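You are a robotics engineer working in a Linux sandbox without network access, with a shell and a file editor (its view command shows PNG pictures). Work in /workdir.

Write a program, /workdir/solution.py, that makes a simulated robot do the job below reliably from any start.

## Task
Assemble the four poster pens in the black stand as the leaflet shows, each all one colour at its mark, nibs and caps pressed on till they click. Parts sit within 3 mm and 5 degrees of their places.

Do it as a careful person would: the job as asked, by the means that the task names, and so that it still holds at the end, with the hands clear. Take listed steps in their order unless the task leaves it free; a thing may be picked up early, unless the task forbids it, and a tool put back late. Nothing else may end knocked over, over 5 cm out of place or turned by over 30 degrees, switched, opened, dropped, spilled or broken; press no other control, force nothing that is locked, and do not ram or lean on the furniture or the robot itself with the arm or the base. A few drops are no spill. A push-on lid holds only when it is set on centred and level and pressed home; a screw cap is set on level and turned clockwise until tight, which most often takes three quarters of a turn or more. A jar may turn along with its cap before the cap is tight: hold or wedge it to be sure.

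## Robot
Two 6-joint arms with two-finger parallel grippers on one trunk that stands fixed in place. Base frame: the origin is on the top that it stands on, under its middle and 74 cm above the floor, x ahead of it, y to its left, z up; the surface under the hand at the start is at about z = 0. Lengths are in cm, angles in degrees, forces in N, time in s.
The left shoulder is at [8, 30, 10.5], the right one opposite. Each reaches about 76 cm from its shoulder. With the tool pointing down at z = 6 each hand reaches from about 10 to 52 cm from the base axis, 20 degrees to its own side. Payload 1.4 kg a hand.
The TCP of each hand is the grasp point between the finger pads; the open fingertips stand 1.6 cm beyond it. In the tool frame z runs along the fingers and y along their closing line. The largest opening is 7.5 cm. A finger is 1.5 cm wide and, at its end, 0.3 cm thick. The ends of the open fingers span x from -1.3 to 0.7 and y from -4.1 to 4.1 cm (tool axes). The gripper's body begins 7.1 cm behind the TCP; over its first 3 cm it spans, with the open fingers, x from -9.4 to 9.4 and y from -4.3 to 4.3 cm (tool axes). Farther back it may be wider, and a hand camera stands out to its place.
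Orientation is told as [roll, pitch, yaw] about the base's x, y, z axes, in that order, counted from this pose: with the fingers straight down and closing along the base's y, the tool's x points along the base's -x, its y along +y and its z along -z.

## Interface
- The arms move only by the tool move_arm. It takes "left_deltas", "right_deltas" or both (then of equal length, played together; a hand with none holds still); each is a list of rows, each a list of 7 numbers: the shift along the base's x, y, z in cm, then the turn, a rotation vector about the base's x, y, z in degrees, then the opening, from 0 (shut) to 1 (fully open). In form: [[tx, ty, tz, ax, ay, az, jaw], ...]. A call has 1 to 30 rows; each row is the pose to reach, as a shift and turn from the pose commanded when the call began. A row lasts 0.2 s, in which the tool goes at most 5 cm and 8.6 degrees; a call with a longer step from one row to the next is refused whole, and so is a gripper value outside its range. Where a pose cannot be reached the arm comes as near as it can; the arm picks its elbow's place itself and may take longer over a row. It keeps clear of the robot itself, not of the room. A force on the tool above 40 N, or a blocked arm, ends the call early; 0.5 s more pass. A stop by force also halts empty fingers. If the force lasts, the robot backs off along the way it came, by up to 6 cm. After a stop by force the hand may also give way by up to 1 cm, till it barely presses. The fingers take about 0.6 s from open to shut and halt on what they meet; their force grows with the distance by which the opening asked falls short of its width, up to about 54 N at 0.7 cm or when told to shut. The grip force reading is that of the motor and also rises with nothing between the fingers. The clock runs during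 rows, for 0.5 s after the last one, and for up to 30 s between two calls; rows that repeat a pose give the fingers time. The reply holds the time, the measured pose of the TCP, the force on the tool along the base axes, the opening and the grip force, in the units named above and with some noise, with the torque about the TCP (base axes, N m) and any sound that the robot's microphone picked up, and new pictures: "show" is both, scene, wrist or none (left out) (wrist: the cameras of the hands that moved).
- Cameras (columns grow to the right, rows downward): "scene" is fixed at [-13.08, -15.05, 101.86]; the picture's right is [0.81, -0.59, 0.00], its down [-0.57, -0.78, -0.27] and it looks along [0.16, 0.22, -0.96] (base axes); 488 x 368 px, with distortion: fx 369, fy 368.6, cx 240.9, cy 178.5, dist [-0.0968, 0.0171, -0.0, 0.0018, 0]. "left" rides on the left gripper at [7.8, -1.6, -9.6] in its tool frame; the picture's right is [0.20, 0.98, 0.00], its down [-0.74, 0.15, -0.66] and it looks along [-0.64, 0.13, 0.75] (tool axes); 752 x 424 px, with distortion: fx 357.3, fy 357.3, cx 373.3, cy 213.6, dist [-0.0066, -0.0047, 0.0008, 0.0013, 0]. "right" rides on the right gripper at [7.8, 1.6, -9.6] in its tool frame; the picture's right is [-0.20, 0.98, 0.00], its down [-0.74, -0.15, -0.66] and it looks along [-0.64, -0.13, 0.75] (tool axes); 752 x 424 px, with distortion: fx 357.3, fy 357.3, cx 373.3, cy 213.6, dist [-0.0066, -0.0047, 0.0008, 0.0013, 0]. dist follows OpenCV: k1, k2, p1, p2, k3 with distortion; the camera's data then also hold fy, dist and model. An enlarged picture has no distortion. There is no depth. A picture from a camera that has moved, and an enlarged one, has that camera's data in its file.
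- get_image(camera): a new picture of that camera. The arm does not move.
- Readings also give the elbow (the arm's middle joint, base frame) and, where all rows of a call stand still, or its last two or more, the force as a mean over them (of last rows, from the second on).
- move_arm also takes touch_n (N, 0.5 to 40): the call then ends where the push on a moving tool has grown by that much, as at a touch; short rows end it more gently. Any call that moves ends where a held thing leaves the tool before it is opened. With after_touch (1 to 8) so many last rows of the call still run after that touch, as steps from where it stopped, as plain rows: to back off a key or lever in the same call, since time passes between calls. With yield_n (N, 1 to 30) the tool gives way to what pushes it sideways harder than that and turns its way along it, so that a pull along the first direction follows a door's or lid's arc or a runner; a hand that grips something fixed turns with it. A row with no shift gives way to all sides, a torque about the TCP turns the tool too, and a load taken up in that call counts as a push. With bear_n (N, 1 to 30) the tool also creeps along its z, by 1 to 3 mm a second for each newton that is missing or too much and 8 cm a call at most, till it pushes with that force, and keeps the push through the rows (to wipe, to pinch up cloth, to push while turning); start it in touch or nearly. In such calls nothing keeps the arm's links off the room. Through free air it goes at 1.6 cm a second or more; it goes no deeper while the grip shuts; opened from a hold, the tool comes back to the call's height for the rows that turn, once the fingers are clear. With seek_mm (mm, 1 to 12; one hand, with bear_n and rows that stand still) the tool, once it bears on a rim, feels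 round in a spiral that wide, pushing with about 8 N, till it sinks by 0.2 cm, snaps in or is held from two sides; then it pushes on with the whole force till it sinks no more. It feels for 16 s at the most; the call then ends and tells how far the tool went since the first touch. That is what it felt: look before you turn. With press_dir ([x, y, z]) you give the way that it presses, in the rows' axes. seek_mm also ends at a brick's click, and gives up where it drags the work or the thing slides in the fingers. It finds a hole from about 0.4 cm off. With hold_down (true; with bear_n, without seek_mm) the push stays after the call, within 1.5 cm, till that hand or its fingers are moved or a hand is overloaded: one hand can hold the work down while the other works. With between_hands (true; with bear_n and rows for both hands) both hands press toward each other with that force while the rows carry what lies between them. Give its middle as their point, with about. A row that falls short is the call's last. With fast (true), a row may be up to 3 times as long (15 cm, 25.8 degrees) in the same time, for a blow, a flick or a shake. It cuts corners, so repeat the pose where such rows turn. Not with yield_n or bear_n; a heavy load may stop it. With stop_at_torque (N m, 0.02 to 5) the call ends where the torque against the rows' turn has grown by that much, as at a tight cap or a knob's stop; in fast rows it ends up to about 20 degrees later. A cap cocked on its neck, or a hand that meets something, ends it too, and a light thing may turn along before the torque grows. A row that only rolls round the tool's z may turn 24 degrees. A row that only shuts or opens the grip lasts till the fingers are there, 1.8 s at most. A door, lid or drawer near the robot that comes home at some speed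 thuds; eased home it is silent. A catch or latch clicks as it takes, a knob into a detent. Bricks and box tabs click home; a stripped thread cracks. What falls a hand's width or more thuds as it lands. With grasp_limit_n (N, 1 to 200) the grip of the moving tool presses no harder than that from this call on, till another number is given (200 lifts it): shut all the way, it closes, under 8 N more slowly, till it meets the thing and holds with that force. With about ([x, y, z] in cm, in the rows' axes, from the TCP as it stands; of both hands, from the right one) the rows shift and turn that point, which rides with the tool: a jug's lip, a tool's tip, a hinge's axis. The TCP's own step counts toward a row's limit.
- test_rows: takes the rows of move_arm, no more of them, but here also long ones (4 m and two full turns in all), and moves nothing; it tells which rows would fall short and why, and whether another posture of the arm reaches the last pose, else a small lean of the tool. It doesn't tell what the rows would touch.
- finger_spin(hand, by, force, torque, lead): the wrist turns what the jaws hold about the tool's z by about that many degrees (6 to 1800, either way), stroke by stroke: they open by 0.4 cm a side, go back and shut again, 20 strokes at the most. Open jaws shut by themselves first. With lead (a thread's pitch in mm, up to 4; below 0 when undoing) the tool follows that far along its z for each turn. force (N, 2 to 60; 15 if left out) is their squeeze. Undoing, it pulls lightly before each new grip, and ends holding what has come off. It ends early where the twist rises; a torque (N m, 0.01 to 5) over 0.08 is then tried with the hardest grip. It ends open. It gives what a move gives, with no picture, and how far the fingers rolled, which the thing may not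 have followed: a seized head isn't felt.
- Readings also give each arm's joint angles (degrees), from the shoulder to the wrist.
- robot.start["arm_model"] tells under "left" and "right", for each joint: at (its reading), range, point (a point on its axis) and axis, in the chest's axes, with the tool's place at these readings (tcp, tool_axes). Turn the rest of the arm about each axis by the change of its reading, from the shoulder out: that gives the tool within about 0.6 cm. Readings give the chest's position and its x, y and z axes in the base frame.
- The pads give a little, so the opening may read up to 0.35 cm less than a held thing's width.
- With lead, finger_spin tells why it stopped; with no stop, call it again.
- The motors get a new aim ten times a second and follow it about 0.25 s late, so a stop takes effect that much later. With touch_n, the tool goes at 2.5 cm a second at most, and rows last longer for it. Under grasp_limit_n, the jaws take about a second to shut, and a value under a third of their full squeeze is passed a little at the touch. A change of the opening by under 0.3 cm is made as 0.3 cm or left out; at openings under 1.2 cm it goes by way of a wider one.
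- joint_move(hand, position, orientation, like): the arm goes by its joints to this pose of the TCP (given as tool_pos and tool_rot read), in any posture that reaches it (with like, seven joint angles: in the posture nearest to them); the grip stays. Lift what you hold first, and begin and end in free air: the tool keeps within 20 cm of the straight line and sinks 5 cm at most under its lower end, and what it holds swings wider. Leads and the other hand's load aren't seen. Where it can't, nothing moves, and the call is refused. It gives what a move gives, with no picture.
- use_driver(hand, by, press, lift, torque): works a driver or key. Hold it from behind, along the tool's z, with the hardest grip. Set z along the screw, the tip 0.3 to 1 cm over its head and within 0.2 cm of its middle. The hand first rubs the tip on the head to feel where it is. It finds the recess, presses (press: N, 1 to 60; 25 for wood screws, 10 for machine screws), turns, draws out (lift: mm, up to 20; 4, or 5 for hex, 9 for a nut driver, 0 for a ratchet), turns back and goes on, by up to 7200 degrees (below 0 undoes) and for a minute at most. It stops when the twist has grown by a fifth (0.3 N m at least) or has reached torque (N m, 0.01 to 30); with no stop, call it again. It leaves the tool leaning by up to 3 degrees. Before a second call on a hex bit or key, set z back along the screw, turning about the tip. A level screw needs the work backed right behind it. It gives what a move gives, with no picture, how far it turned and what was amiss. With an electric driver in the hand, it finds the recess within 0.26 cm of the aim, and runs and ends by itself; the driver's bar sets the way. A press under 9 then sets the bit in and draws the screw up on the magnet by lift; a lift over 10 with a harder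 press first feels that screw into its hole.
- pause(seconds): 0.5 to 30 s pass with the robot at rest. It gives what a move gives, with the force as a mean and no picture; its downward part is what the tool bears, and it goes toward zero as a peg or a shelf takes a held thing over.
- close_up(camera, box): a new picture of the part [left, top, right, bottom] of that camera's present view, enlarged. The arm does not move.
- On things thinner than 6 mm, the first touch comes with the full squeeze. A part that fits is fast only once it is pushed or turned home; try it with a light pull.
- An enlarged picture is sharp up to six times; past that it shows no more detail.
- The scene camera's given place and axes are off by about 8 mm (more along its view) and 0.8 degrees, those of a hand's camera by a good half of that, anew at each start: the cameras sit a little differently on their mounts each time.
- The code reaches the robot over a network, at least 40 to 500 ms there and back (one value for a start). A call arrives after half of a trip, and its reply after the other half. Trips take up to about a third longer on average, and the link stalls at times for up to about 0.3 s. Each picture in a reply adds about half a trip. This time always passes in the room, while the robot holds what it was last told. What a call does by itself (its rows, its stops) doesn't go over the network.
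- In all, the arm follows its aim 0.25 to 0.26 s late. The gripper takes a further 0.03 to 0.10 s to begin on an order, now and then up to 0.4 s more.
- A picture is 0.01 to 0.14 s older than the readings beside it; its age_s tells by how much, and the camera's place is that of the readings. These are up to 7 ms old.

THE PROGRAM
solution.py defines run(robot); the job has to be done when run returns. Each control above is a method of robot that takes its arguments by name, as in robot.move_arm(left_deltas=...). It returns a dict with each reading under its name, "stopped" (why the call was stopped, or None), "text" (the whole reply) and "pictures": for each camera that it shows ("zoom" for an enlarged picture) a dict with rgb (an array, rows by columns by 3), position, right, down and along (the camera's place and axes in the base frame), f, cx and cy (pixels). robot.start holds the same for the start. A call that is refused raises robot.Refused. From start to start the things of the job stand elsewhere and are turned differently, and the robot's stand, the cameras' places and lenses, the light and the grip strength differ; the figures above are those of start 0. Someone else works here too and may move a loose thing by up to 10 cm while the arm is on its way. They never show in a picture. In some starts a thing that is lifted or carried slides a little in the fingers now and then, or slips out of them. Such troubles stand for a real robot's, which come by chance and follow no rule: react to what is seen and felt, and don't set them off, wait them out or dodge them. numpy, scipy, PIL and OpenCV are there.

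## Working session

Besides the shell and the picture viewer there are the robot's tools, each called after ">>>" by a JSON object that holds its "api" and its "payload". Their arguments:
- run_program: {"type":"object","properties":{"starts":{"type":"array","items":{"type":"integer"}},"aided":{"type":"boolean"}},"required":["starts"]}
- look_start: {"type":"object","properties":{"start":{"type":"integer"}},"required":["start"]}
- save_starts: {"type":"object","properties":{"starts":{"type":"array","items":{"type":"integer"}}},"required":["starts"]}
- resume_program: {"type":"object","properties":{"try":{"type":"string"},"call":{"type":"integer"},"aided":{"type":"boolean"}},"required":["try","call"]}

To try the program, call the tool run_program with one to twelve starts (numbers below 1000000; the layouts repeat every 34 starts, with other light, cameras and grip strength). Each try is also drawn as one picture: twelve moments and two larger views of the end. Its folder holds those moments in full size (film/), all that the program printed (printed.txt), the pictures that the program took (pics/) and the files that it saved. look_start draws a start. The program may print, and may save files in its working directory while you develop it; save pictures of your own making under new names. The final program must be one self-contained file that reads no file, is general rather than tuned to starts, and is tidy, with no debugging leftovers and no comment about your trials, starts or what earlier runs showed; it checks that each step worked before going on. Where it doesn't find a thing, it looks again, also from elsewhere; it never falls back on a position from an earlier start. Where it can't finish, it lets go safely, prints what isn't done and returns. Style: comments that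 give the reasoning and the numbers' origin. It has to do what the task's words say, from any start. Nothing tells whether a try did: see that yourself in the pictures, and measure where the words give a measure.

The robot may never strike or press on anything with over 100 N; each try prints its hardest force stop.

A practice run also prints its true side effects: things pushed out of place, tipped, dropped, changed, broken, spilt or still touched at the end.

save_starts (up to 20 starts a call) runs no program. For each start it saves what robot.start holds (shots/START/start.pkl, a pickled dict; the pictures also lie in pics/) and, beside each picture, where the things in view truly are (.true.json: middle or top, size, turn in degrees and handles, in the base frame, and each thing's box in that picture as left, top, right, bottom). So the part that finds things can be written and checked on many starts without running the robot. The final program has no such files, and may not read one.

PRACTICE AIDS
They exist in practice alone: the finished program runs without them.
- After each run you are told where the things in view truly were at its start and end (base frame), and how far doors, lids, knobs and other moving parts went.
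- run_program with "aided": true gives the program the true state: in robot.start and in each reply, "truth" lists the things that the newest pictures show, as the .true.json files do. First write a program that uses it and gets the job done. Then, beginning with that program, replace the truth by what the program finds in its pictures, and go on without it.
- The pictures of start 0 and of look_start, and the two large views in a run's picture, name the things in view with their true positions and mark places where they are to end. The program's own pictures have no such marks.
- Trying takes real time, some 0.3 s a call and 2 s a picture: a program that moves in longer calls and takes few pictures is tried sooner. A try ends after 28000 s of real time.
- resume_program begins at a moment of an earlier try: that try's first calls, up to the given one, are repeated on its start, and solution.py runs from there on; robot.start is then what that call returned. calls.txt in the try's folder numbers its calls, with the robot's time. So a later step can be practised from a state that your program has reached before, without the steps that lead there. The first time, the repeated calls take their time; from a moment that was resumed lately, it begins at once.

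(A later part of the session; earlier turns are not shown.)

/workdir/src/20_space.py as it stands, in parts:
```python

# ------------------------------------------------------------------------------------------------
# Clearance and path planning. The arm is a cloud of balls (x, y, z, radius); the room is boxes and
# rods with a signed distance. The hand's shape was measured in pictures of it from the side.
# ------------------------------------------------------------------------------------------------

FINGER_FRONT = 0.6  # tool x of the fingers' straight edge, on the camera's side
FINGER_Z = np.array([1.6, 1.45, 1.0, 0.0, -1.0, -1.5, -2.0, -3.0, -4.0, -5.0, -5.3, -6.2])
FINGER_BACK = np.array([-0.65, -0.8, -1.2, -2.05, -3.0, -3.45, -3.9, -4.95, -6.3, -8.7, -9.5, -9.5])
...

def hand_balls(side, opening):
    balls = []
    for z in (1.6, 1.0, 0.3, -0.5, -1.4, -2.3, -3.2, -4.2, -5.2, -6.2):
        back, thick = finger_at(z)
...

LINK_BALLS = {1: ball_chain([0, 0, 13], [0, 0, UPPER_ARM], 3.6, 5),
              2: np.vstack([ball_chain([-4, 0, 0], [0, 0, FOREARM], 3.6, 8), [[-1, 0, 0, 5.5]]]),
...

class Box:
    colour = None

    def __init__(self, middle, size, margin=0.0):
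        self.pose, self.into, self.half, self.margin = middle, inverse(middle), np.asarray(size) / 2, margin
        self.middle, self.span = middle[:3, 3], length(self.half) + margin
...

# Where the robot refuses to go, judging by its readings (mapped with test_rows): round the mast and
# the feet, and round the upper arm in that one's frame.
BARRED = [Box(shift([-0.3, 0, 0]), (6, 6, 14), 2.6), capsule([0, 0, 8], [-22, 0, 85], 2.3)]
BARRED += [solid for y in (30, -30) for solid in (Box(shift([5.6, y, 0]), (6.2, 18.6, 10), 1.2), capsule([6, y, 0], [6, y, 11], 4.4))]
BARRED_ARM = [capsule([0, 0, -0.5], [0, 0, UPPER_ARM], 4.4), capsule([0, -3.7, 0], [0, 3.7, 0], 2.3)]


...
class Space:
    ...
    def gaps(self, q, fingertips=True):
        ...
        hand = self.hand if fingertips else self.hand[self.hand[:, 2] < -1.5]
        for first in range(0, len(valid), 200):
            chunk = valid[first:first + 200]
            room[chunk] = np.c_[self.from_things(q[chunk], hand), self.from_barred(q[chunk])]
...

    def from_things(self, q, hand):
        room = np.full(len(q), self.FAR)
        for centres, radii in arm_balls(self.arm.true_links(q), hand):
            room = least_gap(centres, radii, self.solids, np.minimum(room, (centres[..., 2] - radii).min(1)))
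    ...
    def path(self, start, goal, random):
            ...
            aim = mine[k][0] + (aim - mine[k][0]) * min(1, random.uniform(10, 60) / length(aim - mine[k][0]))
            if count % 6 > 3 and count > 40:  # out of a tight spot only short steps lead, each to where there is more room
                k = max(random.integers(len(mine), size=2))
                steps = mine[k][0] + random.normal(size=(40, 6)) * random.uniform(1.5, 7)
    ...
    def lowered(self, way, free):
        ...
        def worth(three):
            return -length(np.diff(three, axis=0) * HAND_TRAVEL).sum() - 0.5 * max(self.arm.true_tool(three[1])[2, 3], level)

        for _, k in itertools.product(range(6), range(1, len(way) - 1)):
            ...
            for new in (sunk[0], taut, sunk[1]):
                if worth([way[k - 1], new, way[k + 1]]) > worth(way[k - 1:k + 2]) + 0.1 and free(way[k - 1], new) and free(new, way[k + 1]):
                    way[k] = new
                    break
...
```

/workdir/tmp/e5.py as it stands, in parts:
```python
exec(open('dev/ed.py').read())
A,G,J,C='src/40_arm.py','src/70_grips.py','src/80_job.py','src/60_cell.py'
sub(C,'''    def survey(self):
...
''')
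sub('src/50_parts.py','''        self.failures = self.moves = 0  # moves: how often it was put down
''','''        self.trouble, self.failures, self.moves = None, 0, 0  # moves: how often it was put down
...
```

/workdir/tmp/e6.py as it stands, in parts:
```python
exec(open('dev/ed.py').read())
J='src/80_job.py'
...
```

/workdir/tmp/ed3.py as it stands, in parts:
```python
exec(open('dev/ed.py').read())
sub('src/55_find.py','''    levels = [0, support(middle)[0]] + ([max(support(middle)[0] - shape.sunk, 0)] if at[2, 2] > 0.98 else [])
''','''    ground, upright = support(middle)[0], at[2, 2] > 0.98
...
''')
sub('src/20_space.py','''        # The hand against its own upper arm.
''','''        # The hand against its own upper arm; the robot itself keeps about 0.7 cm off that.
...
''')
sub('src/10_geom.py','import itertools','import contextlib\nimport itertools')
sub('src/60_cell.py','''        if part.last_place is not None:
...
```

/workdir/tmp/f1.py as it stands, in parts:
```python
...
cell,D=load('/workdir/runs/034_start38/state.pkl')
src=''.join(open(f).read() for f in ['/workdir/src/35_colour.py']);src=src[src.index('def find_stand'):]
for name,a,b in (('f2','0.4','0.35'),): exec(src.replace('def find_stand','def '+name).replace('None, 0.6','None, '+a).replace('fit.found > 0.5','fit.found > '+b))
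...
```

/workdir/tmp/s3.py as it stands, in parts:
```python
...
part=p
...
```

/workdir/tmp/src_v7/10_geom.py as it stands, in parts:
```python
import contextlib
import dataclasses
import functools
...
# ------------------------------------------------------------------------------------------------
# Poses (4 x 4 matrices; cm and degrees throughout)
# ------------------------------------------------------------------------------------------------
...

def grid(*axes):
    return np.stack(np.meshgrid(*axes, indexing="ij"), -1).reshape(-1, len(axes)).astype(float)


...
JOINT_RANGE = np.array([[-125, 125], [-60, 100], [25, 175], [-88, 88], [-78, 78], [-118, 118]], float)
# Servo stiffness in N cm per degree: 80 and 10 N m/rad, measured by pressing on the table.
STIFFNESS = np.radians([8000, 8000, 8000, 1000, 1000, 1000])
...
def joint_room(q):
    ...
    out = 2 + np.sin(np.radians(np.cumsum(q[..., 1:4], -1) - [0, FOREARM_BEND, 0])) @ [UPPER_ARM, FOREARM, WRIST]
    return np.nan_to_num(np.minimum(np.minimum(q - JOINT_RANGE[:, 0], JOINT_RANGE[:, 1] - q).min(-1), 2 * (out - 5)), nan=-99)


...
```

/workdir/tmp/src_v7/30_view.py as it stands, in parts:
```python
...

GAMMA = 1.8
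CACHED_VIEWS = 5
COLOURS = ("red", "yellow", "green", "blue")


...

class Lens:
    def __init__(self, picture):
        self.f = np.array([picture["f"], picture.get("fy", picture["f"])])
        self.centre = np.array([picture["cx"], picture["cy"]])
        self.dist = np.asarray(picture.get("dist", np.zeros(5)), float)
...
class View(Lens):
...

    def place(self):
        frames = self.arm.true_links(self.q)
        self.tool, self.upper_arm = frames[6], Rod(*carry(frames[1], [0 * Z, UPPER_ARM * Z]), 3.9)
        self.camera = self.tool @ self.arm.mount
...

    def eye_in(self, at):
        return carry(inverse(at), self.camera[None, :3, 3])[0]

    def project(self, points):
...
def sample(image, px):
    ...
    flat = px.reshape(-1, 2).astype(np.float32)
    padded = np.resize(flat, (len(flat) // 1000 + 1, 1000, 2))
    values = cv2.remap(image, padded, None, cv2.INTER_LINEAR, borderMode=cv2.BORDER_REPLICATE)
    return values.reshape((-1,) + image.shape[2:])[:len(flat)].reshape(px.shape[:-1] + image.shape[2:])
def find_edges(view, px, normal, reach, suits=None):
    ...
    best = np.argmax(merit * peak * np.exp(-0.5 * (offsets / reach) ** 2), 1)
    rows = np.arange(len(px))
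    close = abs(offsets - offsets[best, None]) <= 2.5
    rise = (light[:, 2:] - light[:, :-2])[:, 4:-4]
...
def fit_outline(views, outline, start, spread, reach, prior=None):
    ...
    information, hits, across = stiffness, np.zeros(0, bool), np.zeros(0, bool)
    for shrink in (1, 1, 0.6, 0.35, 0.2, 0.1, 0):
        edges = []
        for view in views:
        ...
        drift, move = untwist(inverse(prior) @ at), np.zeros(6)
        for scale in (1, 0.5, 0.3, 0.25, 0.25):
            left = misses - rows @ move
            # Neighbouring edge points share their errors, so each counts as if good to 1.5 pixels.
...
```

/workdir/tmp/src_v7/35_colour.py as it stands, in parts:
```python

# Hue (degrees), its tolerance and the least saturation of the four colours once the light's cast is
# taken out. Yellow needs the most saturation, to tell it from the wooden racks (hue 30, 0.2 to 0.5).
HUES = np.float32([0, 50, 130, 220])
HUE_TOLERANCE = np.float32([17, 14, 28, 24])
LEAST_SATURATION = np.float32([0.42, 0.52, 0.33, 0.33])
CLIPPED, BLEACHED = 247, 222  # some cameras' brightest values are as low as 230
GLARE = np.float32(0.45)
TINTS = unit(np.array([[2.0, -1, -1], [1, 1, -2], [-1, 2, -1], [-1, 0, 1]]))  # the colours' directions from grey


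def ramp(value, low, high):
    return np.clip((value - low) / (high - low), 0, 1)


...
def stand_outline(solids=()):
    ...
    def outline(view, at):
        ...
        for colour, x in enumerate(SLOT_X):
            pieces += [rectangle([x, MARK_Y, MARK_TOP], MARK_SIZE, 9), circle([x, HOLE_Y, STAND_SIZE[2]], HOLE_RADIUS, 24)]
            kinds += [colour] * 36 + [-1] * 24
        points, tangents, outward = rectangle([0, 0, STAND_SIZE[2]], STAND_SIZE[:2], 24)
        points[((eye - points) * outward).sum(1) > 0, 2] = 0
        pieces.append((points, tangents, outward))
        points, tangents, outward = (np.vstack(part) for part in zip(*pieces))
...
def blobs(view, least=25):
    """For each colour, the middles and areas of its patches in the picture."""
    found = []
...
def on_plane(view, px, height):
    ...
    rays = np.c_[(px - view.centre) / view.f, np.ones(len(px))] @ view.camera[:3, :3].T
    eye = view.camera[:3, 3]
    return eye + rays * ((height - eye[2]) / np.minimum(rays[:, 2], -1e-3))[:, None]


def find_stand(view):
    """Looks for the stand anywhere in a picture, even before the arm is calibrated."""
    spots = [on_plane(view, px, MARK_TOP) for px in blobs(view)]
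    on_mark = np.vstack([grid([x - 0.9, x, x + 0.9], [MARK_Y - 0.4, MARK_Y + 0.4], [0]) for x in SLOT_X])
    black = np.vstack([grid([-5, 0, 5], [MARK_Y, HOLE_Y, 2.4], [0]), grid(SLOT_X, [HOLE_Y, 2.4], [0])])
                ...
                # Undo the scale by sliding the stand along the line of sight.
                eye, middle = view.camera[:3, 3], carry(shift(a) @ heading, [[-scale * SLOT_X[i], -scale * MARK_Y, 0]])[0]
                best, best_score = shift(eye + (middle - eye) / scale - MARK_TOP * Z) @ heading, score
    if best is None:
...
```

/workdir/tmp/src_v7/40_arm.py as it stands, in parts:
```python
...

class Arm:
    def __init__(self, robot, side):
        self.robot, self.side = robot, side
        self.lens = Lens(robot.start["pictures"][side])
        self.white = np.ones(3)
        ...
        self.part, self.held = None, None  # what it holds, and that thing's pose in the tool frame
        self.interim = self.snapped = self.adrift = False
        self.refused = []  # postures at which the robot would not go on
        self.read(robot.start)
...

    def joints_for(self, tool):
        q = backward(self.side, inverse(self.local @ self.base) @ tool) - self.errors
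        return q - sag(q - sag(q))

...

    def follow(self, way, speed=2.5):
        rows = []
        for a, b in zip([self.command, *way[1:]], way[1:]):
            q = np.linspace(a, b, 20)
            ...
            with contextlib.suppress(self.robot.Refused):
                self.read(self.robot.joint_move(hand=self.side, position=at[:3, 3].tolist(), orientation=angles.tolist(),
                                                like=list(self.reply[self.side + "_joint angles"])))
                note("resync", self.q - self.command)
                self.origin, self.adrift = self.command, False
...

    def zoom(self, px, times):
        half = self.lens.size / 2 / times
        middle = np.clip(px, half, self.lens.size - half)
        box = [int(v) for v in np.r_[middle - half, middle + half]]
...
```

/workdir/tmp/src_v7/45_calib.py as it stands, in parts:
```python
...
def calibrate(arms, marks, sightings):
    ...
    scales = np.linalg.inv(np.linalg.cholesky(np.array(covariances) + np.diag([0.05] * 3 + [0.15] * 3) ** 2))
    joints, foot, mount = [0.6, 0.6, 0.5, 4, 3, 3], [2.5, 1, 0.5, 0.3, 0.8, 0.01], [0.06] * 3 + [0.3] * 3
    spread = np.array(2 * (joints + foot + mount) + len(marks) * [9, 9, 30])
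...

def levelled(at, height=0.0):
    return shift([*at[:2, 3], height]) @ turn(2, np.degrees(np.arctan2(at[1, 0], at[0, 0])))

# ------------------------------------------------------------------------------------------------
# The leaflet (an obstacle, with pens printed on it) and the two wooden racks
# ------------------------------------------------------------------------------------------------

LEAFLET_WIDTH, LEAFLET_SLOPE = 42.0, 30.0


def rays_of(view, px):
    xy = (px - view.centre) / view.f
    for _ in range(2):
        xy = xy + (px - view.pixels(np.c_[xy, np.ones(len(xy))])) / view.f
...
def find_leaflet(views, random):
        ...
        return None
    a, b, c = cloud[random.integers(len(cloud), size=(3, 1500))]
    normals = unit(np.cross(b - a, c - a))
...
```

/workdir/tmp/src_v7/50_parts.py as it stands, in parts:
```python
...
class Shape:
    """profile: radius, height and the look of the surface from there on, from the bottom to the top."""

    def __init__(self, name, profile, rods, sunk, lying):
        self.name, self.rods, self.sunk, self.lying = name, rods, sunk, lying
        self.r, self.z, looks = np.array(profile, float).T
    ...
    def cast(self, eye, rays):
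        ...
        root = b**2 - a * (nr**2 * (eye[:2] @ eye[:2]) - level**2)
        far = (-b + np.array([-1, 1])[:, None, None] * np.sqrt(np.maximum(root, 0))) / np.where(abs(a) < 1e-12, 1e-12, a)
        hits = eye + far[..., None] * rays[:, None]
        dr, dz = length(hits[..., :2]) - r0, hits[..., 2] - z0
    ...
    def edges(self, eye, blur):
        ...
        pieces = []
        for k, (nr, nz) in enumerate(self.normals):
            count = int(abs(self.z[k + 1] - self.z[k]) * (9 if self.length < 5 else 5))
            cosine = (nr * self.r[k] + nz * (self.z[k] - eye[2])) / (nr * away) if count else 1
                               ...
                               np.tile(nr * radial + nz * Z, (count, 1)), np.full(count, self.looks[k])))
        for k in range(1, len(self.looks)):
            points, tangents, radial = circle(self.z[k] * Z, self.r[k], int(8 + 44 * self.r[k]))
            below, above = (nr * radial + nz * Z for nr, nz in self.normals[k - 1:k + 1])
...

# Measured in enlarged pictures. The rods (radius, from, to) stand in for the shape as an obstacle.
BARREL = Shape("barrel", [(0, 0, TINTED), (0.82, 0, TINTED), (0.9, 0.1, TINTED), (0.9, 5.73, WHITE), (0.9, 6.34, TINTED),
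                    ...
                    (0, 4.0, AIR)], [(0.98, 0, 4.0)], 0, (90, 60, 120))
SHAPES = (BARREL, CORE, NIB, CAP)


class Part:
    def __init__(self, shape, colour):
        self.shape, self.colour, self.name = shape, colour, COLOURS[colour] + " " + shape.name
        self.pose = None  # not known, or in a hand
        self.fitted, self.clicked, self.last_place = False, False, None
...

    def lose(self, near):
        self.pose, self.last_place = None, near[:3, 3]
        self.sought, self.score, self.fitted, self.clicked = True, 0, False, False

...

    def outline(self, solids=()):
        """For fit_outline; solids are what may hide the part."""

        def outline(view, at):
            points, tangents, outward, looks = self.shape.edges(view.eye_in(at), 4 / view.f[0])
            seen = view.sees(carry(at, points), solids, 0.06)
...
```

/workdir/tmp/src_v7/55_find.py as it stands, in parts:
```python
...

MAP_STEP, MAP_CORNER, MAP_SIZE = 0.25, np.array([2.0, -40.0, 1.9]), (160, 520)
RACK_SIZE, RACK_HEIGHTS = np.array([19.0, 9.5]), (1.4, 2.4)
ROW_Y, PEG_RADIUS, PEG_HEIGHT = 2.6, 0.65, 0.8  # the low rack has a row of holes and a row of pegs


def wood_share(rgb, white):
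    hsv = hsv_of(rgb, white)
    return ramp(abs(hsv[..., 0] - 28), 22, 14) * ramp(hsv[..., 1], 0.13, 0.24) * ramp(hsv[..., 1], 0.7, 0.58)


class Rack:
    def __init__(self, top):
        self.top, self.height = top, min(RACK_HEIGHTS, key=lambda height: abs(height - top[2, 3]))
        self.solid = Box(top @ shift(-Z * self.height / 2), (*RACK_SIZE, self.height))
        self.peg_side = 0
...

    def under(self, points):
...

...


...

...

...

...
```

```bash
cd /workdir; rm -rf tmp/src_v7; cp -r src tmp/src_v7; python3 - <<'E'
exec(open('dev/ed.py').read())
sub('src/10_geom.py',
'import contextlib\n','''"""Assembles four poster pens in their stand, in the leaflet's order: barrels, cores, nibs, caps.

The fingertips lie millimetres and degrees from where the joints' readings put them, and the parts
fit with about a millimetre of play. So everything is measured with the hand cameras:

1. Each camera's place on its hand is found from the fingers in its own pictures.
2. The stand is sought; pictures of it from many postures calibrate both arms.
3. The leaflet, the racks and the sixteen parts are found by fitting their outlines to the pictures.
4. For each part a grip is planned that leaves room both to take it and to put it in. A part that
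   lies awkwardly is first put down elsewhere, or shoved into the open.
5. The held part and its place are measured in one picture, so that the arm's errors cancel. The part
   is lowered in small steps; a nib or a cap is then pressed till the microphone hears it snap.

Each step is checked, by the grip's width, the depth reached, the sound or a picture. One that fails
raises Trouble; the part is then looked for anew and the step is tried again.

Lengths are in cm, angles in degrees and forces in N. A cost only ranks options: its weights are set
by hand, about 1 for a slight drawback and 4 or more for one that may spoil the step.
"""

import contextlib
''',
'# Poses (4 x 4 matrices; cm and degrees throughout)','# Poses (4 x 4 matrices; the functions also take whole arrays of them)',
'''def grid(*axes):
''','''def grid(*axes):
    """All combinations of the given values, one in each row."""
''',
'''    return np.nan_to_num(np.minimum(np.minimum(q - JOINT_RANGE[:, 0], JOINT_RANGE[:, 1] - q).min(-1), 2 * (out - 5)), nan=-99)
''','''    to_stop = np.minimum(q - JOINT_RANGE[:, 0], JOINT_RANGE[:, 1] - q).min(-1)
    return np.nan_to_num(np.minimum(to_stop, 2 * (out - 5)), nan=-99)
''',
"# Servo stiffness in N cm per degree: 80 and 10 N m/rad, measured by pressing on the table.","# Servo stiffness in N cm per degree: 80 and 10 N m/rad, from the force that a lead of the command gives.",
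)
sub('src/20_space.py',
'''BARRED += [solid for y in (30, -30) for solid in (Box(shift([5.6, y, 0]), (6.2, 18.6, 10), 1.2), capsule([6, y, 0], [6, y, 11], 4.4))]
''','''BARRED += [solid for y in (30, -30)
           for solid in (Box(shift([5.6, y, 0]), (6.2, 18.6, 10), 1.2), capsule([6, y, 0], [6, y, 11], 4.4))]
''',
'''# Where the robot refuses to go, judging by its readings (mapped with test_rows): round the mast and
# the feet, and round the upper arm in that one's frame.''','''# The room that the robot keeps clear of itself, by its readings (the sizes are those that test_rows
# tells): round the mast and the feet, and round the upper arm in that one's frame.''',
'''            if count % 6 > 3 and count > 40:  # out of a tight spot only short steps lead, each to where there is more room
''','''            # Out of a tight spot only short steps lead, each to where there is more room.
            if count % 6 > 3 and count > 40:
''',
'''            return -length(np.diff(three, axis=0) * HAND_TRAVEL).sum() - 0.5 * max(self.arm.true_tool(three[1])[2, 3], level)
''','''            height = max(self.arm.true_tool(three[1])[2, 3], level)
            return -length(np.diff(three, axis=0) * HAND_TRAVEL).sum() - 0.5 * height
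''',
'''                if worth([way[k - 1], new, way[k + 1]]) > worth(way[k - 1:k + 2]) + 0.1 and free(way[k - 1], new) and free(new, way[k + 1]):
''','''                better = worth([way[k - 1], new, way[k + 1]]) > worth(way[k - 1:k + 2]) + 0.1
                if better and free(way[k - 1], new) and free(new, way[k + 1]):
''',
'''def hand_balls(side, opening):
''','''def hand_balls(side, opening):
    """Points on the fingers; balls for their rail, the motor, the camera's bracket and the camera."""
''',
'''LINK_BALLS = {1:''','''# The upper arm, the forearm and the wrist, each in its link's frame.
LINK_BALLS = {1:''',
'''class Box:
    colour = None
''','''class Box:
    """A box, rounded by a margin all over."""

    colour = None
''',
'''        for first in range(0, len(valid), 200):
''','''        for first in range(0, len(valid), 200):  # in chunks, to save memory
''',
'''    def from_things(self, q, hand):
''','''    def from_things(self, q, hand):
        """The distance from the solids and from the table."""
''',
)
sub('src/30_view.py',
'''GAMMA = 1.8
CACHED_VIEWS = 5
COLOURS = ("red", "yellow", "green", "blue")
''','''GAMMA = 1.8  # the power that makes the cameras' values about proportional to the light
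CACHED_VIEWS = 5  # a picture's filtered copies take some megabytes each
COLOURS = ("red", "yellow", "green", "blue")  # in the order of the stand's marks
''',
'''class Lens:
    def __init__''','''class Lens:
    """A camera's pinhole model with OpenCV's distortion."""

    def __init__''',
'''    def place(self):
''','''    def place(self):
        """Works out where the picture was taken, by the arm's present calibration."""
''',
'''    def eye_in(self, at):
''','''    def eye_in(self, at):
        """The camera's place in the frame at."""
''',
'''    padded = np.resize(flat, (len(flat) // 1000 + 1, 1000, 2))
''','''    padded = np.resize(flat, (len(flat) // 1000 + 1, 1000, 2))  # remap takes under 32768 rows or columns
''',
'''    rows = np.arange(len(px))
    close =''','''    # The edge's exact place is the middle of its rise in linear light.
    rows = np.arange(len(px))
    close =''',
'''    for shrink in (1, 1, 0.6, 0.35, 0.2, 0.1, 0):
''','''    for shrink in (1, 1, 0.6, 0.35, 0.2, 0.1, 0):  # the window narrows to 2 pixels as the pose settles
''',
'''        for scale in (1, 0.5, 0.3, 0.25, 0.25):
''','''        for scale in (1, 0.5, 0.3, 0.25, 0.25):  # reweighted least squares, ever harder on stray edges
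''',
)
sub('src/35_colour.py',
'''

# Hue (degrees), its tolerance''','''

# ------------------------------------------------------------------------------------------------
# Colours, and the hand camera's place on the hand
# ------------------------------------------------------------------------------------------------

# Hue (degrees), its tolerance''',
'''CLIPPED, BLEACHED = 247, 222  # some cameras' brightest values are as low as 230
GLARE = np.float32(0.45)
''','''CLIPPED, BLEACHED = 247, 222  # a camera's colour cast can bring its brightest values down to 230
GLARE = np.float32(0.45)  # yellow's share in a bleached pixel: just under the 0.5 that makes a patch
''',
'''def ramp(value, low, high):
''','''def ramp(value, low, high):
    """0 at low, 1 at high, and level beyond them."""
''',
'''            pieces += [rectangle([x, MARK_Y, MARK_TOP], MARK_SIZE, 9), circle([x, HOLE_Y, STAND_SIZE[2]], HOLE_RADIUS, 24)]
''','''            pieces += [rectangle([x, MARK_Y, MARK_TOP], MARK_SIZE, 9),
                       circle([x, HOLE_Y, STAND_SIZE[2]], HOLE_RADIUS, 24)]
''',
'''        points[((eye - points) * outward).sum(1) > 0, 2] = 0
''','''        points[((eye - points) * outward).sum(1) > 0, 2] = 0  # black on black: a side in view shows only its foot
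''',
'''                eye, middle = view.camera[:3, 3], carry(shift(a) @ heading, [[-scale * SLOT_X[i], -scale * MARK_Y, 0]])[0]
''','''                eye = view.camera[:3, 3]
                middle = carry(shift(a) @ heading, [[-scale * SLOT_X[i], -scale * MARK_Y, 0]])[0]
''',
'''    """For each colour, the middles and areas of its patches in the picture."""''','''    """For each colour, the middles of its largest patches in the picture."""''',
'''    """Looks for the stand anywhere in a picture, even before the arm is calibrated."""''',
'''    """Looks for the stand anywhere in a picture, even before the arm is calibrated.

    Each pair of coloured patches is tried as two marks; the other marks and the black top have to agree."""''',
)
sub('src/40_arm.py',
'''class Arm:
    def __init__''','''class Arm:
    """q are the joint angles as read, command those last asked for; the true ones differ from both."""

    def __init__''',
'''        self.interim = self.snapped = self.adrift = False
''','''        # Whether the held part is only to be put down; a snap was heard; the robot's command is not known.
        self.interim = self.snapped = self.adrift = False
''',
'''    def joints_for(self, tool):
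''','''    def joints_for(self, tool):
        """The readings at which the tool truly has this pose."""
''',
'''    def follow(self, way, speed=2.5):
''','''    def follow(self, way, speed=2.5):
        """Goes through the way points with up to 2.5 cm and 7 degrees a row (5 and 8.6 are allowed)."""
''',
'''                self.read(self.robot.joint_move(hand=self.side, position=at[:3, 3].tolist(), orientation=angles.tolist(),
                                                like=list(self.reply[self.side + "_joint angles"])))
''','''                like = list(self.reply[self.side + "_joint angles"])
                self.read(self.robot.joint_move(hand=self.side, position=at[:3, 3].tolist(),
                                                orientation=angles.tolist(), like=like))
''',
'''    def zoom(self, px, times):
''','''    def zoom(self, px, times):
        """An enlarged picture round this pixel of the hand camera's present view."""
''',
)
sub('src/45_calib.py',
'''    joints, foot, mount = [0.6,''','''    # How far the unknowns may be from zero: the joints' offsets, the foot's and the camera's shift and turn.
    joints, foot, mount = [0.6,''',
'''def levelled(at, height=0.0):
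    return shift([*at[:2, 3], height]) @''','''def levelled(at):
    """The nearest pose that stands level on the table."""
    return shift([*at[:2, 3], 0]) @''',
'''# The leaflet (an obstacle, with pens printed on it) and the two wooden racks''','''# The leaflet: an obstacle, with pens printed on it that must not be taken for parts''',
'''LEAFLET_WIDTH, LEAFLET_SLOPE = 42.0, 30.0
''','''LEAFLET_WIDTH, LEAFLET_SLOPE = 42.0, 30.0  # an A3 sheet on its long edge
''',
'''def rays_of(view, px):
''','''def rays_of(view, px):
    """The directions in the room that these pixels look along."""
''',
'''    a, b, c = cloud[random.integers''','''    # The plane through three random points that most others lie on, then fitted to all of those.
    a, b, c = cloud[random.integers''',
)
sub('src/50_parts.py',
'''    """profile: radius, height and the look of the surface from there on, from the bottom to the top."""''',
'''    """profile: radius, height and the look of the surface from there on, from the bottom to the top.

    rods (radius, from, to) stand in for the shape as an obstacle; sunk is how deep it stands in a
    rack's hole; lying are the tilts at which it may lie, the one on a bare table first."""''',
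'''        far = (-b + np.array([-1, 1])[:, None, None] * np.sqrt(np.maximum(root, 0))) / np.where(abs(a) < 1e-12, 1e-12, a)
''','''        signs = np.array([-1, 1])[:, None, None]
        far = (-b + signs * np.sqrt(np.maximum(root, 0))) / np.where(abs(a) < 1e-12, 1e-12, a)
''',
'''        for k, (nr, nz) in enumerate(self.normals):
''','''        for k, (nr, nz) in enumerate(self.normals):  # the two sides of each section
''',
'''        for k in range(1, len(self.looks)):
''','''        for k in range(1, len(self.looks)):  # the rings between the sections
''',
'''class Part:
    def __init__''','''class Part:
    """One of the sixteen parts, and what is known of it."""

    def __init__''',
'''    def lose(self, near):
''','''    def lose(self, near):
        """Forgets where it is; the search will begin near this pose."""
''',
)
cut('src/50_parts.py','# Measured in enlarged pictures.','SHAPES = ','''# The measures come from enlarged pictures of the parts.
BARREL = Shape("barrel", [(0, 0, TINTED), (0.82, 0, TINTED), (0.9, 0.1, TINTED), (0.9, 5.73, WHITE),
                          (0.9, 6.34, TINTED), (0.9, 9.2, TINTED), (0.715, 9.2, MOUTH), (0, 9.2, AIR)],
               [(0.9, 0, 9.2)], 1.8, (90, 75, 105))
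CORE = Shape("core", [(0, 0, TINTED), (0.51, 0, TINTED), (0.58, 0.12, TINTED), (0.58, 7.78, TINTED),
                      (0.51, 7.9, TINTED), (0, 7.9, AIR)],
             [(0.58, 0, 7.9)], 1.8, (90, 72))
NIB = Shape("nib", [(0, 0, WHITE), (0.5, 0, WHITE), (0.63, 0.15, WHITE), (0.63, 0.8, WHITE), (0.9, 0.8, TINTED),
                    (0.9, 1.08, WHITE), (0.68, 1.08, WHITE), (0.68, 2.4, WHITE), (0.405, 3.1, WHITE),
                    (0.32, 3.1, TINTED), (0.32, 3.6, TINTED), (0.095, 4.1, TINTED), (0, 4.1, AIR)],
            [(0.67, 0, 2.6), (0.9, 0.8, 1.1), (0.4, 2.6, 4.1)], 0.8, (99, 70, 120))
CAP = Shape("cap", [(0, 0, MOUTH), (0.76, 0, TINTED), (0.975, 0, TINTED), (0.975, 3.75, TINTED),
                    (0.88, 4.0, TINTED), (0, 4.0, AIR)],
            [(0.98, 0, 4.0)], 0, (90, 60, 120))
''')
sub('src/55_find.py',
'''MAP_STEP, MAP_CORNER, MAP_SIZE = 0.25, np.array([2.0, -40.0, 1.9]), (160, 520)
RACK_SIZE, RACK_HEIGHTS = np.array([19.0, 9.5]), (1.4, 2.4)
ROW_Y, PEG_RADIUS, PEG_HEIGHT = 2.6, 0.65, 0.8  # the low rack has a row of holes and a row of pegs
''','''# The map covers 40 x 130 cm of the table, halfway between the two racks' heights.
MAP_STEP, MAP_CORNER, MAP_SIZE = 0.25, np.array([2.0, -40.0, 1.9]), (160, 520)
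# From enlarged pictures: the low rack has a row of holes for the nibs and a row of pegs for the caps,
# the tall one two rows of holes for the barrels and cores; all are spaced like the stand's.
RACK_SIZE, RACK_HEIGHTS = np.array([19.0, 9.5]), (1.4, 2.4)
ROW_Y, PEG_RADIUS, PEG_HEIGHT = 2.6, 0.65, 0.8
''',
'''def wood_share(rgb, white):
''','''def wood_share(rgb, white):
    """How well each pixel matches the racks' wood: a hue near 30 degrees, neither grey nor vivid."""
''',
'''class Rack:
    def __init__''','''class Rack:
    """A wooden block; top is the pose of its top's middle."""

    def __init__''',
'''    def under(self, points):
''','''    def under(self, points):
        """Which of the points the rack is under."""
''',
'''    def outline(self, solids=()):
        def outline(view, at):
            points, tangents, outward = rectangle([0, 0, 0]''','''    def outline(self, solids=()):
        """For fit_outline; solids are what may hide parts of the rack."""

        def outline(view, at):
            points, tangents, outward = rectangle([0, 0, 0]''',
'''    worth = [view.sees(points, solids).mean() ** 2 * view.f[0] / length(points[0] - view.camera[:3, 3]) for view in views]
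''','''    worth = [view.sees(points, solids).mean() ** 2 * view.f[0] / length(points[0] - view.camera[:3, 3])
             for view in views]
''',
'''    for heading in headings:
''','''    for heading in headings:  # a rack is wood within its rectangle, and none round it
''',
'''        scores.append(cv2.filter2D(wood, -1, inner / inner.sum() - border / border.sum(), borderType=cv2.BORDER_CONSTANT))
''','''        kernel = inner / inner.sum() - border / border.sum()
        scores.append(cv2.filter2D(wood, -1, kernel, borderType=cv2.BORDER_CONSTANT))
''',
'''                tries = [Rack(top @ turn(2, heading) @ shift(place)) for place in grid(np.linspace(-2.6, 2.6, 5), [0], RACK_HEIGHTS)]
                fits += [fit_outline(near, rack.outline(), rack.top, [1, 1, 0.01, 0.01, 0.01, 4], 0.8) for rack in tries]
''','''                for place in grid(np.linspace(-2.6, 2.6, 5), [0], RACK_HEIGHTS):
                    rack = Rack(top @ turn(2, heading) @ shift(place))
                    fits.append(fit_outline(near, rack.outline(), rack.top, [1, 1, 0.01, 0.01, 0.01, 4], 0.8))
''',
'''        if part.pose is not None and not part.sought and view.inside(view.project(carry(part.pose, part.shape.z[:, None] * Z)), -60).any():
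''','''        if part.pose is None or part.sought:
            continue
        if view.inside(view.project(carry(part.pose, part.shape.z[:, None] * Z)), -60).any():
''',
'''    shape, step = part.shape, 0.11 if part.shape is NIB else 0.18
''','''    shape, step = part.shape, 0.11 if part.shape is NIB else 0.18  # cm a pixel; a nib's flange is only 0.28 deep
''',
'''    pale = ramp(hsv_of(view.smooth, view.white)[..., 1], 0.3, 0.2) * ramp(view.smooth.max(-1) / np.median(view.smooth), 0.6, 1.1)
''','''    pale = (ramp(hsv_of(view.smooth, view.white)[..., 1], 0.3, 0.2)
            * ramp(view.smooth.max(-1) / np.median(view.smooth), 0.6, 1.1))
''',
'''                                       (2 * (half + slide) + 1,) * 2) for image in (own * (own != GLARE), pale, own != GLARE))
    options = []
    for tilt, heading in [(0, 0)] + [(180, 0)] * (shape is not CORE) + list(itertools.product(shape.lying, range(0, 360, 15))):
''','''                                       (2 * (half + slide) + 1,) * 2)
                        for image in (own * (own != GLARE), pale, own != GLARE))

    def overlap(image, drawing):
        return cv2.matchTemplate(image, np.float32(drawing), cv2.TM_CCORR)

    standing, options = [(0, 0)] + [(180, 0)] * (shape is not CORE), []
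    for tilt, heading in standing + list(itertools.product(shape.lying, range(0, 360, 15))):
''',
'''        tinted, white, near = np.float32(looks == TINTED), np.float32(looks == WHITE), cv2.dilate(looks, np.ones((7, 7)))

        def overlap(image, drawing):
            return cv2.matchTemplate(image, np.float32(drawing), cv2.TM_CCORR)

        score = 2 * overlap(own, tinted) / (np.maximum(overlap(known, tinted), 0.7 * tinted.sum()) + overlap(own, near > 0) + 1)
''','''        tinted, white = np.float32(looks == TINTED), np.float32(looks == WHITE)
        # Dice's measure of the drawn and the seen colour; up to 30 % of the drawing may be hidden for free.
        drawn = np.maximum(overlap(known, tinted), 0.7 * tinted.sum())
        score = 2 * overlap(own, tinted) / (drawn + overlap(own, cv2.dilate(looks, np.ones((7, 7))) > 0) + 1)
''',
'''    chosen = []
    for score, at in sorted(options, key=lambda option: -option[0]):
        if score > (0.3 if shape is NIB else 0.65) and all(''','''    chosen, least = [], 0.3 if shape is NIB else 0.65  # a nib shows little colour
    for score, at in sorted(options, key=lambda option: -option[0]):
        if score > least and all(''',
'''    own = np.where(looks == TINTED, ramp(own, 0, 0.6), ramp(own, GLARE, 1)) * seen  # glare gets the benefit of the doubt
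''','''    # Glare gets the benefit of the doubt.
    own = np.where(looks == TINTED, ramp(own, 0, 0.6), ramp(own, GLARE, 1)) * seen
''',
'''    shown = len(part.outline(solids)(view, fit.pose)[0]) / (1 + len(part.shape.edges(view.eye_in(fit.pose), 4 / view.f[0])[0]))
''','''    whole = len(part.shape.edges(view.eye_in(fit.pose), 4 / view.f[0])[0])
    shown = len(part.outline(solids)(view, fit.pose)[0]) / (1 + whole)
''',
'''    merits = [fit_part([other], part, at, solids, [0.25] * 3 + [3] * 2, 0.5).merit for other in best_views(views, axis, solids, 3)]
''','''    merits = [fit_part([other], part, at, solids, [0.25] * 3 + [3] * 2, 0.5).merit
              for other in best_views(views, axis, solids, 3)]
''',
)
E
grep -n "levelled(" src/*.py; grep -n "GAMMA" tmp/*.py dev/*.py | head
```

```text
src/45_calib.py:45:def levelled(at, height=0.0):
src/60_cell.py:223:                self.stand, self.sightings = levelled(sighting[1].camera @ sighting[2]), [sighting]
src/60_cell.py:350:                move = levelled(earlier[-1].camera @ sighting[2]) @ inverse(self.stand)
tmp/final.py:389:GAMMA = 1.8
tmp/final.py:460:        return cv2.GaussianBlur(np.float32(np.arange(256) ** GAMMA)[self.rgb], (0, 0), 0.8)
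tmp/final.py:514:    profile = light ** (1 / GAMMA)Traceback (most recent call last):
  File "<stdin>", line 112, in <module>
  File "<string>", line 4, in sub
AssertionError: ('src/35_colour.py', '\n\n# Hue (degrees), its tolerance')
```

```bash
cd /workdir; head -c 120 src/35_colour.py | od -c | head -4; tail -c 80 src/30_view.py | od -c | tail -3; d=$(ls -td /tmp/bash_jobs.$UID/*/ | sed -n 2p); ls -la $d
```

```text
0000000  \n   #       H   u   e       (   d   e   g   r   e   e   s   )
0000020   ,       i   t   s       t   o   l   e   r   a   n   c   e    
0000040   a   n   d       t   h   e       l   e   a   s   t       s   a
0000060   t   u   r   a   t   i   o   n       o   f       t   h   e    
0000060   n   v   (   i   n   f   o   r   m   a   t   i   o   n   )   ,
0000100       h   i   t   s   ,       a   c   r   o   s   s   )  \n  \n
0000120
total 24
drwx------ 2 agent agent 4096 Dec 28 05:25 .
drwx------ 5 agent agent 4096 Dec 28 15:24 ..
-rw-r--r-- 1 agent agent    6 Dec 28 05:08 pid
-rw-r--r-- 1 agent agent    2 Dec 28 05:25 rc
-rw-r--r-- 1 agent agent    0 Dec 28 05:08 stderr
-rw-r--r-- 1 agent agent 3251 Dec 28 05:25 stdout
-rw-r--r-- 1 agent agent  313 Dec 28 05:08 waiter
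```

```bash
cd /workdir; cat > tmp/tidy2.py <<'E'
exec(open('dev/ed.py').read())
sub('src/35_colour.py',
'''
# Hue (degrees), its tolerance''','''
# ------------------------------------------------------------------------------------------------
# Colours, and the hand camera's place on the hand
# ------------------------------------------------------------------------------------------------

# Hue (degrees), its tolerance''',
'''CLIPPED, BLEACHED = 247, 222  # some cameras' brightest values are as low as 230
GLARE = np.float32(0.45)
''','''CLIPPED, BLEACHED = 247, 222  # a camera's colour cast can bring its brightest values down to 230
GLARE = np.float32(0.45)  # yellow's share in a bleached pixel: just under the 0.5 that makes a patch
''',
'''def ramp(value, low, high):
''','''def ramp(value, low, high):
    """0 at low, 1 at high, and level beyond them."""
''',
'''            pieces += [rectangle([x, MARK_Y, MARK_TOP], MARK_SIZE, 9), circle([x, HOLE_Y, STAND_SIZE[2]], HOLE_RADIUS, 24)]
''','''            pieces += [rectangle([x, MARK_Y, MARK_TOP], MARK_SIZE, 9),
                       circle([x, HOLE_Y, STAND_SIZE[2]], HOLE_RADIUS, 24)]
''',
'''        points[((eye - points) * outward).sum(1) > 0, 2] = 0
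''','''        points[((eye - points) * outward).sum(1) > 0, 2] = 0  # black on black: a side in view shows only its foot
''',
'''                eye, middle = view.camera[:3, 3], carry(shift(a) @ heading, [[-scale * SLOT_X[i], -scale * MARK_Y, 0]])[0]
''','''                eye = view.camera[:3, 3]
                middle = carry(shift(a) @ heading, [[-scale * SLOT_X[i], -scale * MARK_Y, 0]])[0]
''',
'''    """For each colour, the middles and areas of its patches in the picture."""''','''    """For each colour, the middles of its largest patches in the picture."""''',
'''    """Looks for the stand anywhere in a picture, even before the arm is calibrated."""''',
'''    """Looks for the stand anywhere in a picture, even before the arm is calibrated.

    Each pair of coloured patches is tried as two marks; the other marks and the black top have to agree."""''',
)
sub('src/40_arm.py',
'''class Arm:
    def __init__''','''class Arm:
    """q are the joint angles as read, command those last asked for; the true ones differ from both."""

    def __init__''',
'''        self.interim = self.snapped = self.adrift = False
''','''        # Whether the held part is only to be put down; a snap was heard; the robot's command is not known.
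        self.interim = self.snapped = self.adrift = False
''',
'''    def joints_for(self, tool):
''','''    def joints_for(self, tool):
        """The readings at which the tool truly has this pose."""
''',
'''    def follow(self, way, speed=2.5):
''','''    def follow(self, way, speed=2.5):
        """Goes through the way points with up to 2.5 cm and 7 degrees a row (5 and 8.6 are allowed)."""
''',
'''                self.read(self.robot.joint_move(hand=self.side, position=at[:3, 3].tolist(), orientation=angles.tolist(),
                                                like=list(self.reply[self.side + "_joint angles"])))
''','''                like = list(self.reply[self.side + "_joint angles"])
                self.read(self.robot.joint_move(hand=self.side, position=at[:3, 3].tolist(),
                                                orientation=angles.tolist(), like=like))
''',
'''    def zoom(self, px, times):
''','''    def zoom(self, px, times):
        """An enlarged picture round this pixel of the hand camera's present view."""
''',
)
sub('src/45_calib.py',
'''    joints, foot, mount = [0.6,''','''    # How far the unknowns may be from zero: the joints' offsets, the foot's and the camera's shift and turn.
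    joints, foot, mount = [0.6,''',
'''def levelled(at, height=0.0):
    return shift([*at[:2, 3], height]) @''','''def levelled(at):
    """The nearest pose that stands level on the table."""
    return shift([*at[:2, 3], 0]) @''',
'''# The leaflet (an obstacle, with pens printed on it) and the two wooden racks''','''# The leaflet: an obstacle, with pens printed on it that must not be taken for parts''',
'''LEAFLET_WIDTH, LEAFLET_SLOPE = 42.0, 30.0
''','''LEAFLET_WIDTH, LEAFLET_SLOPE = 42.0, 30.0  # the size of an A3 sheet, which leans back on its long edge
''',
'''def rays_of(view, px):
''','''def rays_of(view, px):
    """The directions in the room that these pixels look along."""
''',
'''    a, b, c = cloud[random.integers''','''    # The plane through three random points that most others lie on, then fitted to all of those.
    a, b, c = cloud[random.integers''',
)
sub('src/50_parts.py',
'''    """profile: radius, height and the look of the surface from there on, from the bottom to the top."""''',
'''    """profile: radius, height and the look of the surface from there on, from the bottom to the top.

    rods (radius, from, to) stand in for the shape as an obstacle; sunk is how deep it stands in a
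    rack's hole; lying are the tilts at which it may lie, the one on a bare table first."""''',
'''        far = (-b + np.array([-1, 1])[:, None, None] * np.sqrt(np.maximum(root, 0))) / np.where(abs(a) < 1e-12, 1e-12, a)
''','''        signs = np.array([-1, 1])[:, None, None]
        far = (-b + signs * np.sqrt(np.maximum(root, 0))) / np.where(abs(a) < 1e-12, 1e-12, a)
''',
'''        for k, (nr, nz) in enumerate(self.normals):
''','''        for k, (nr, nz) in enumerate(self.normals):  # the two sides of each section
''',
'''        for k in range(1, len(self.looks)):
''','''        for k in range(1, len(self.looks)):  # the rings between the sections
''',
'''class Part:
    def __init__''','''class Part:
    """One of the sixteen parts, and what is known of it."""

    def __init__''',
'''    def lose(self, near):
''','''    def lose(self, near):
        """Forgets where it is; the search will begin near this pose."""
''',
)
cut('src/50_parts.py','# Measured in enlarged pictures.','SHAPES = ','''# The measures come from enlarged pictures of the parts.
BARREL = Shape("barrel", [(0, 0, TINTED), (0.82, 0, TINTED), (0.9, 0.1, TINTED), (0.9, 5.73, WHITE),
                          (0.9, 6.34, TINTED), (0.9, 9.2, TINTED), (0.715, 9.2, MOUTH), (0, 9.2, AIR)],
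               [(0.9, 0, 9.2)], 1.8, (90, 75, 105))
CORE = Shape("core", [(0, 0, TINTED), (0.51, 0, TINTED), (0.58, 0.12, TINTED), (0.58, 7.78, TINTED),
                      (0.51, 7.9, TINTED), (0, 7.9, AIR)],
             [(0.58, 0, 7.9)], 1.8, (90, 72))
NIB = Shape("nib", [(0, 0, WHITE), (0.5, 0, WHITE), (0.63, 0.15, WHITE), (0.63, 0.8, WHITE), (0.9, 0.8, TINTED),
                    (0.9, 1.08, WHITE), (0.68, 1.08, WHITE), (0.68, 2.4, WHITE), (0.405, 3.1, WHITE),
                    (0.32, 3.1, TINTED), (0.32, 3.6, TINTED), (0.095, 4.1, TINTED), (0, 4.1, AIR)],
            [(0.67, 0, 2.6), (0.9, 0.8, 1.1), (0.4, 2.6, 4.1)], 0.8, (99, 70, 120))
CAP = Shape("cap", [(0, 0, MOUTH), (0.76, 0, TINTED), (0.975, 0, TINTED), (0.975, 3.75, TINTED),
                    (0.88, 4.0, TINTED), (0, 4.0, AIR)],
            [(0.98, 0, 4.0)], 0, (90, 60, 120))
''')
sub('src/55_find.py',
'''MAP_STEP, MAP_CORNER, MAP_SIZE = 0.25, np.array([2.0, -40.0, 1.9]), (160, 520)
RACK_SIZE, RACK_HEIGHTS = np.array([19.0, 9.5]), (1.4, 2.4)
ROW_Y, PEG_RADIUS, PEG_HEIGHT = 2.6, 0.65, 0.8  # the low rack has a row of holes and a row of pegs
''','''# The map covers 40 x 130 cm of the table, halfway between the two racks' heights.
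MAP_STEP, MAP_CORNER, MAP_SIZE = 0.25, np.array([2.0, -40.0, 1.9]), (160, 520)
# From enlarged pictures: the low rack has a row of holes for the nibs and a row of pegs for the caps,
# the tall one two rows of holes for the barrels and cores; all are spaced like the stand's.
RACK_SIZE, RACK_HEIGHTS = np.array([19.0, 9.5]), (1.4, 2.4)
ROW_Y, PEG_RADIUS, PEG_HEIGHT = 2.6, 0.65, 0.8
''',
'''def wood_share(rgb, white):
''','''def wood_share(rgb, white):
    """How well each pixel matches the racks' wood: a hue near 30 degrees, neither grey nor vivid."""
''',
'''class Rack:
    def __init__''','''class Rack:
    """A wooden block; top is the pose of its top's middle."""

    def __init__''',
'''    def under(self, points):
''','''    def under(self, points):
        """Which of the points the rack is under."""
''',
'''    def outline(self, solids=()):
        def outline(view, at):
            points, tangents, outward = rectangle([0, 0, 0]''','''    def outline(self, solids=()):
        """For fit_outline; solids are what may hide parts of the rack."""

        def outline(view, at):
            points, tangents, outward = rectangle([0, 0, 0]''',
'''    worth = [view.sees(points, solids).mean() ** 2 * view.f[0] / length(points[0] - view.camera[:3, 3]) for view in views]
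''','''    worth = [view.sees(points, solids).mean() ** 2 * view.f[0] / length(points[0] - view.camera[:3, 3])
             for view in views]
''',
'''    for heading in headings:
''','''    for heading in headings:  # a rack is wood within its rectangle, and none round it
''',
'''        scores.append(cv2.filter2D(wood, -1, inner / inner.sum() - border / border.sum(), borderType=cv2.BORDER_CONSTANT))
''','''        kernel = inner / inner.sum() - border / border.sum()
        scores.append(cv2.filter2D(wood, -1, kernel, borderType=cv2.BORDER_CONSTANT))
''',
'''                tries = [Rack(top @ turn(2, heading) @ shift(place)) for place in grid(np.linspace(-2.6, 2.6, 5), [0], RACK_HEIGHTS)]
                fits += [fit_outline(near, rack.outline(), rack.top, [1, 1, 0.01, 0.01, 0.01, 4], 0.8) for rack in tries]
''','''                for place in grid(np.linspace(-2.6, 2.6, 5), [0], RACK_HEIGHTS):
                    rack = Rack(top @ turn(2, heading) @ shift(place))
                    fits.append(fit_outline(near, rack.outline(), rack.top, [1, 1, 0.01, 0.01, 0.01, 4], 0.8))
''',
'''        if part.pose is not None and not part.sought and view.inside(view.project(carry(part.pose, part.shape.z[:, None] * Z)), -60).any():
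''','''        if part.pose is None or part.sought:
            continue
        if view.inside(view.project(carry(part.pose, part.shape.z[:, None] * Z)), -60).any():
''',
'''    shape, step = part.shape, 0.11 if part.shape is NIB else 0.18
''','''    shape, step = part.shape, 0.11 if part.shape is NIB else 0.18  # cm a pixel; a nib's flange is only 0.28 deep
''',
'''    pale = ramp(hsv_of(view.smooth, view.white)[..., 1], 0.3, 0.2) * ramp(view.smooth.max(-1) / np.median(view.smooth), 0.6, 1.1)
''','''    pale = (ramp(hsv_of(view.smooth, view.white)[..., 1], 0.3, 0.2)
            * ramp(view.smooth.max(-1) / np.median(view.smooth), 0.6, 1.1))
''',
'''                                       (2 * (half + slide) + 1,) * 2) for image in (own * (own != GLARE), pale, own != GLARE))
    options = []
    for tilt, heading in [(0, 0)] + [(180, 0)] * (shape is not CORE) + list(itertools.product(shape.lying, range(0, 360, 15))):
''','''                                       (2 * (half + slide) + 1,) * 2)
                        for image in (own * (own != GLARE), pale, own != GLARE))

    def overlap(image, drawing):
        return cv2.matchTemplate(image, np.float32(drawing), cv2.TM_CCORR)

    standing, options = [(0, 0)] + [(180, 0)] * (shape is not CORE), []
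    for tilt, heading in standing + list(itertools.product(shape.lying, range(0, 360, 15))):
''',
'''        tinted, white, near = np.float32(looks == TINTED), np.float32(looks == WHITE), cv2.dilate(looks, np.ones((7, 7)))

        def overlap(image, drawing):
            return cv2.matchTemplate(image, np.float32(drawing), cv2.TM_CCORR)

        score = 2 * overlap(own, tinted) / (np.maximum(overlap(known, tinted), 0.7 * tinted.sum()) + overlap(own, near > 0) + 1)
''','''        tinted, white = np.float32(looks == TINTED), np.float32(looks == WHITE)
        # Dice's measure of the drawn and the seen colour; up to 30 % of the drawing may be hidden for free.
        drawn = np.maximum(overlap(known, tinted), 0.7 * tinted.sum())
        score = 2 * overlap(own, tinted) / (drawn + overlap(own, cv2.dilate(looks, np.ones((7, 7))) > 0) + 1)
''',
'''    chosen = []
    for score, at in sorted(options, key=lambda option: -option[0]):
        if score > (0.3 if shape is NIB else 0.65) and all(''','''    chosen, least = [], 0.3 if shape is NIB else 0.65  # a nib shows little colour
    for score, at in sorted(options, key=lambda option: -option[0]):
        if score > least and all(''',
'''    own = np.where(looks == TINTED, ramp(own, 0, 0.6), ramp(own, GLARE, 1)) * seen  # glare gets the benefit of the doubt
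''','''    # Glare gets the benefit of the doubt.
    own = np.where(looks == TINTED, ramp(own, 0, 0.6), ramp(own, GLARE, 1)) * seen
''',
'''    shown = len(part.outline(solids)(view, fit.pose)[0]) / (1 + len(part.shape.edges(view.eye_in(fit.pose), 4 / view.f[0])[0]))
''','''    whole = len(part.shape.edges(view.eye_in(fit.pose), 4 / view.f[0])[0])
    shown = len(part.outline(solids)(view, fit.pose)[0]) / (1 + whole)
''',
'''    merits = [fit_part([other], part, at, solids, [0.25] * 3 + [3] * 2, 0.5).merit for other in best_views(views, axis, solids, 3)]
''','''    merits = [fit_part([other], part, at, solids, [0.25] * 3 + [3] * 2, 0.5).merit
              for other in best_views(views, axis, solids, 3)]
''',
)
E
python3 tmp/tidy2.py && python3 dev/final.py tmp/final.py
```

```text
unused local finger_outline _at
undefined set()
2661 lines; over 120: 36 over 130: 7 max 138
```

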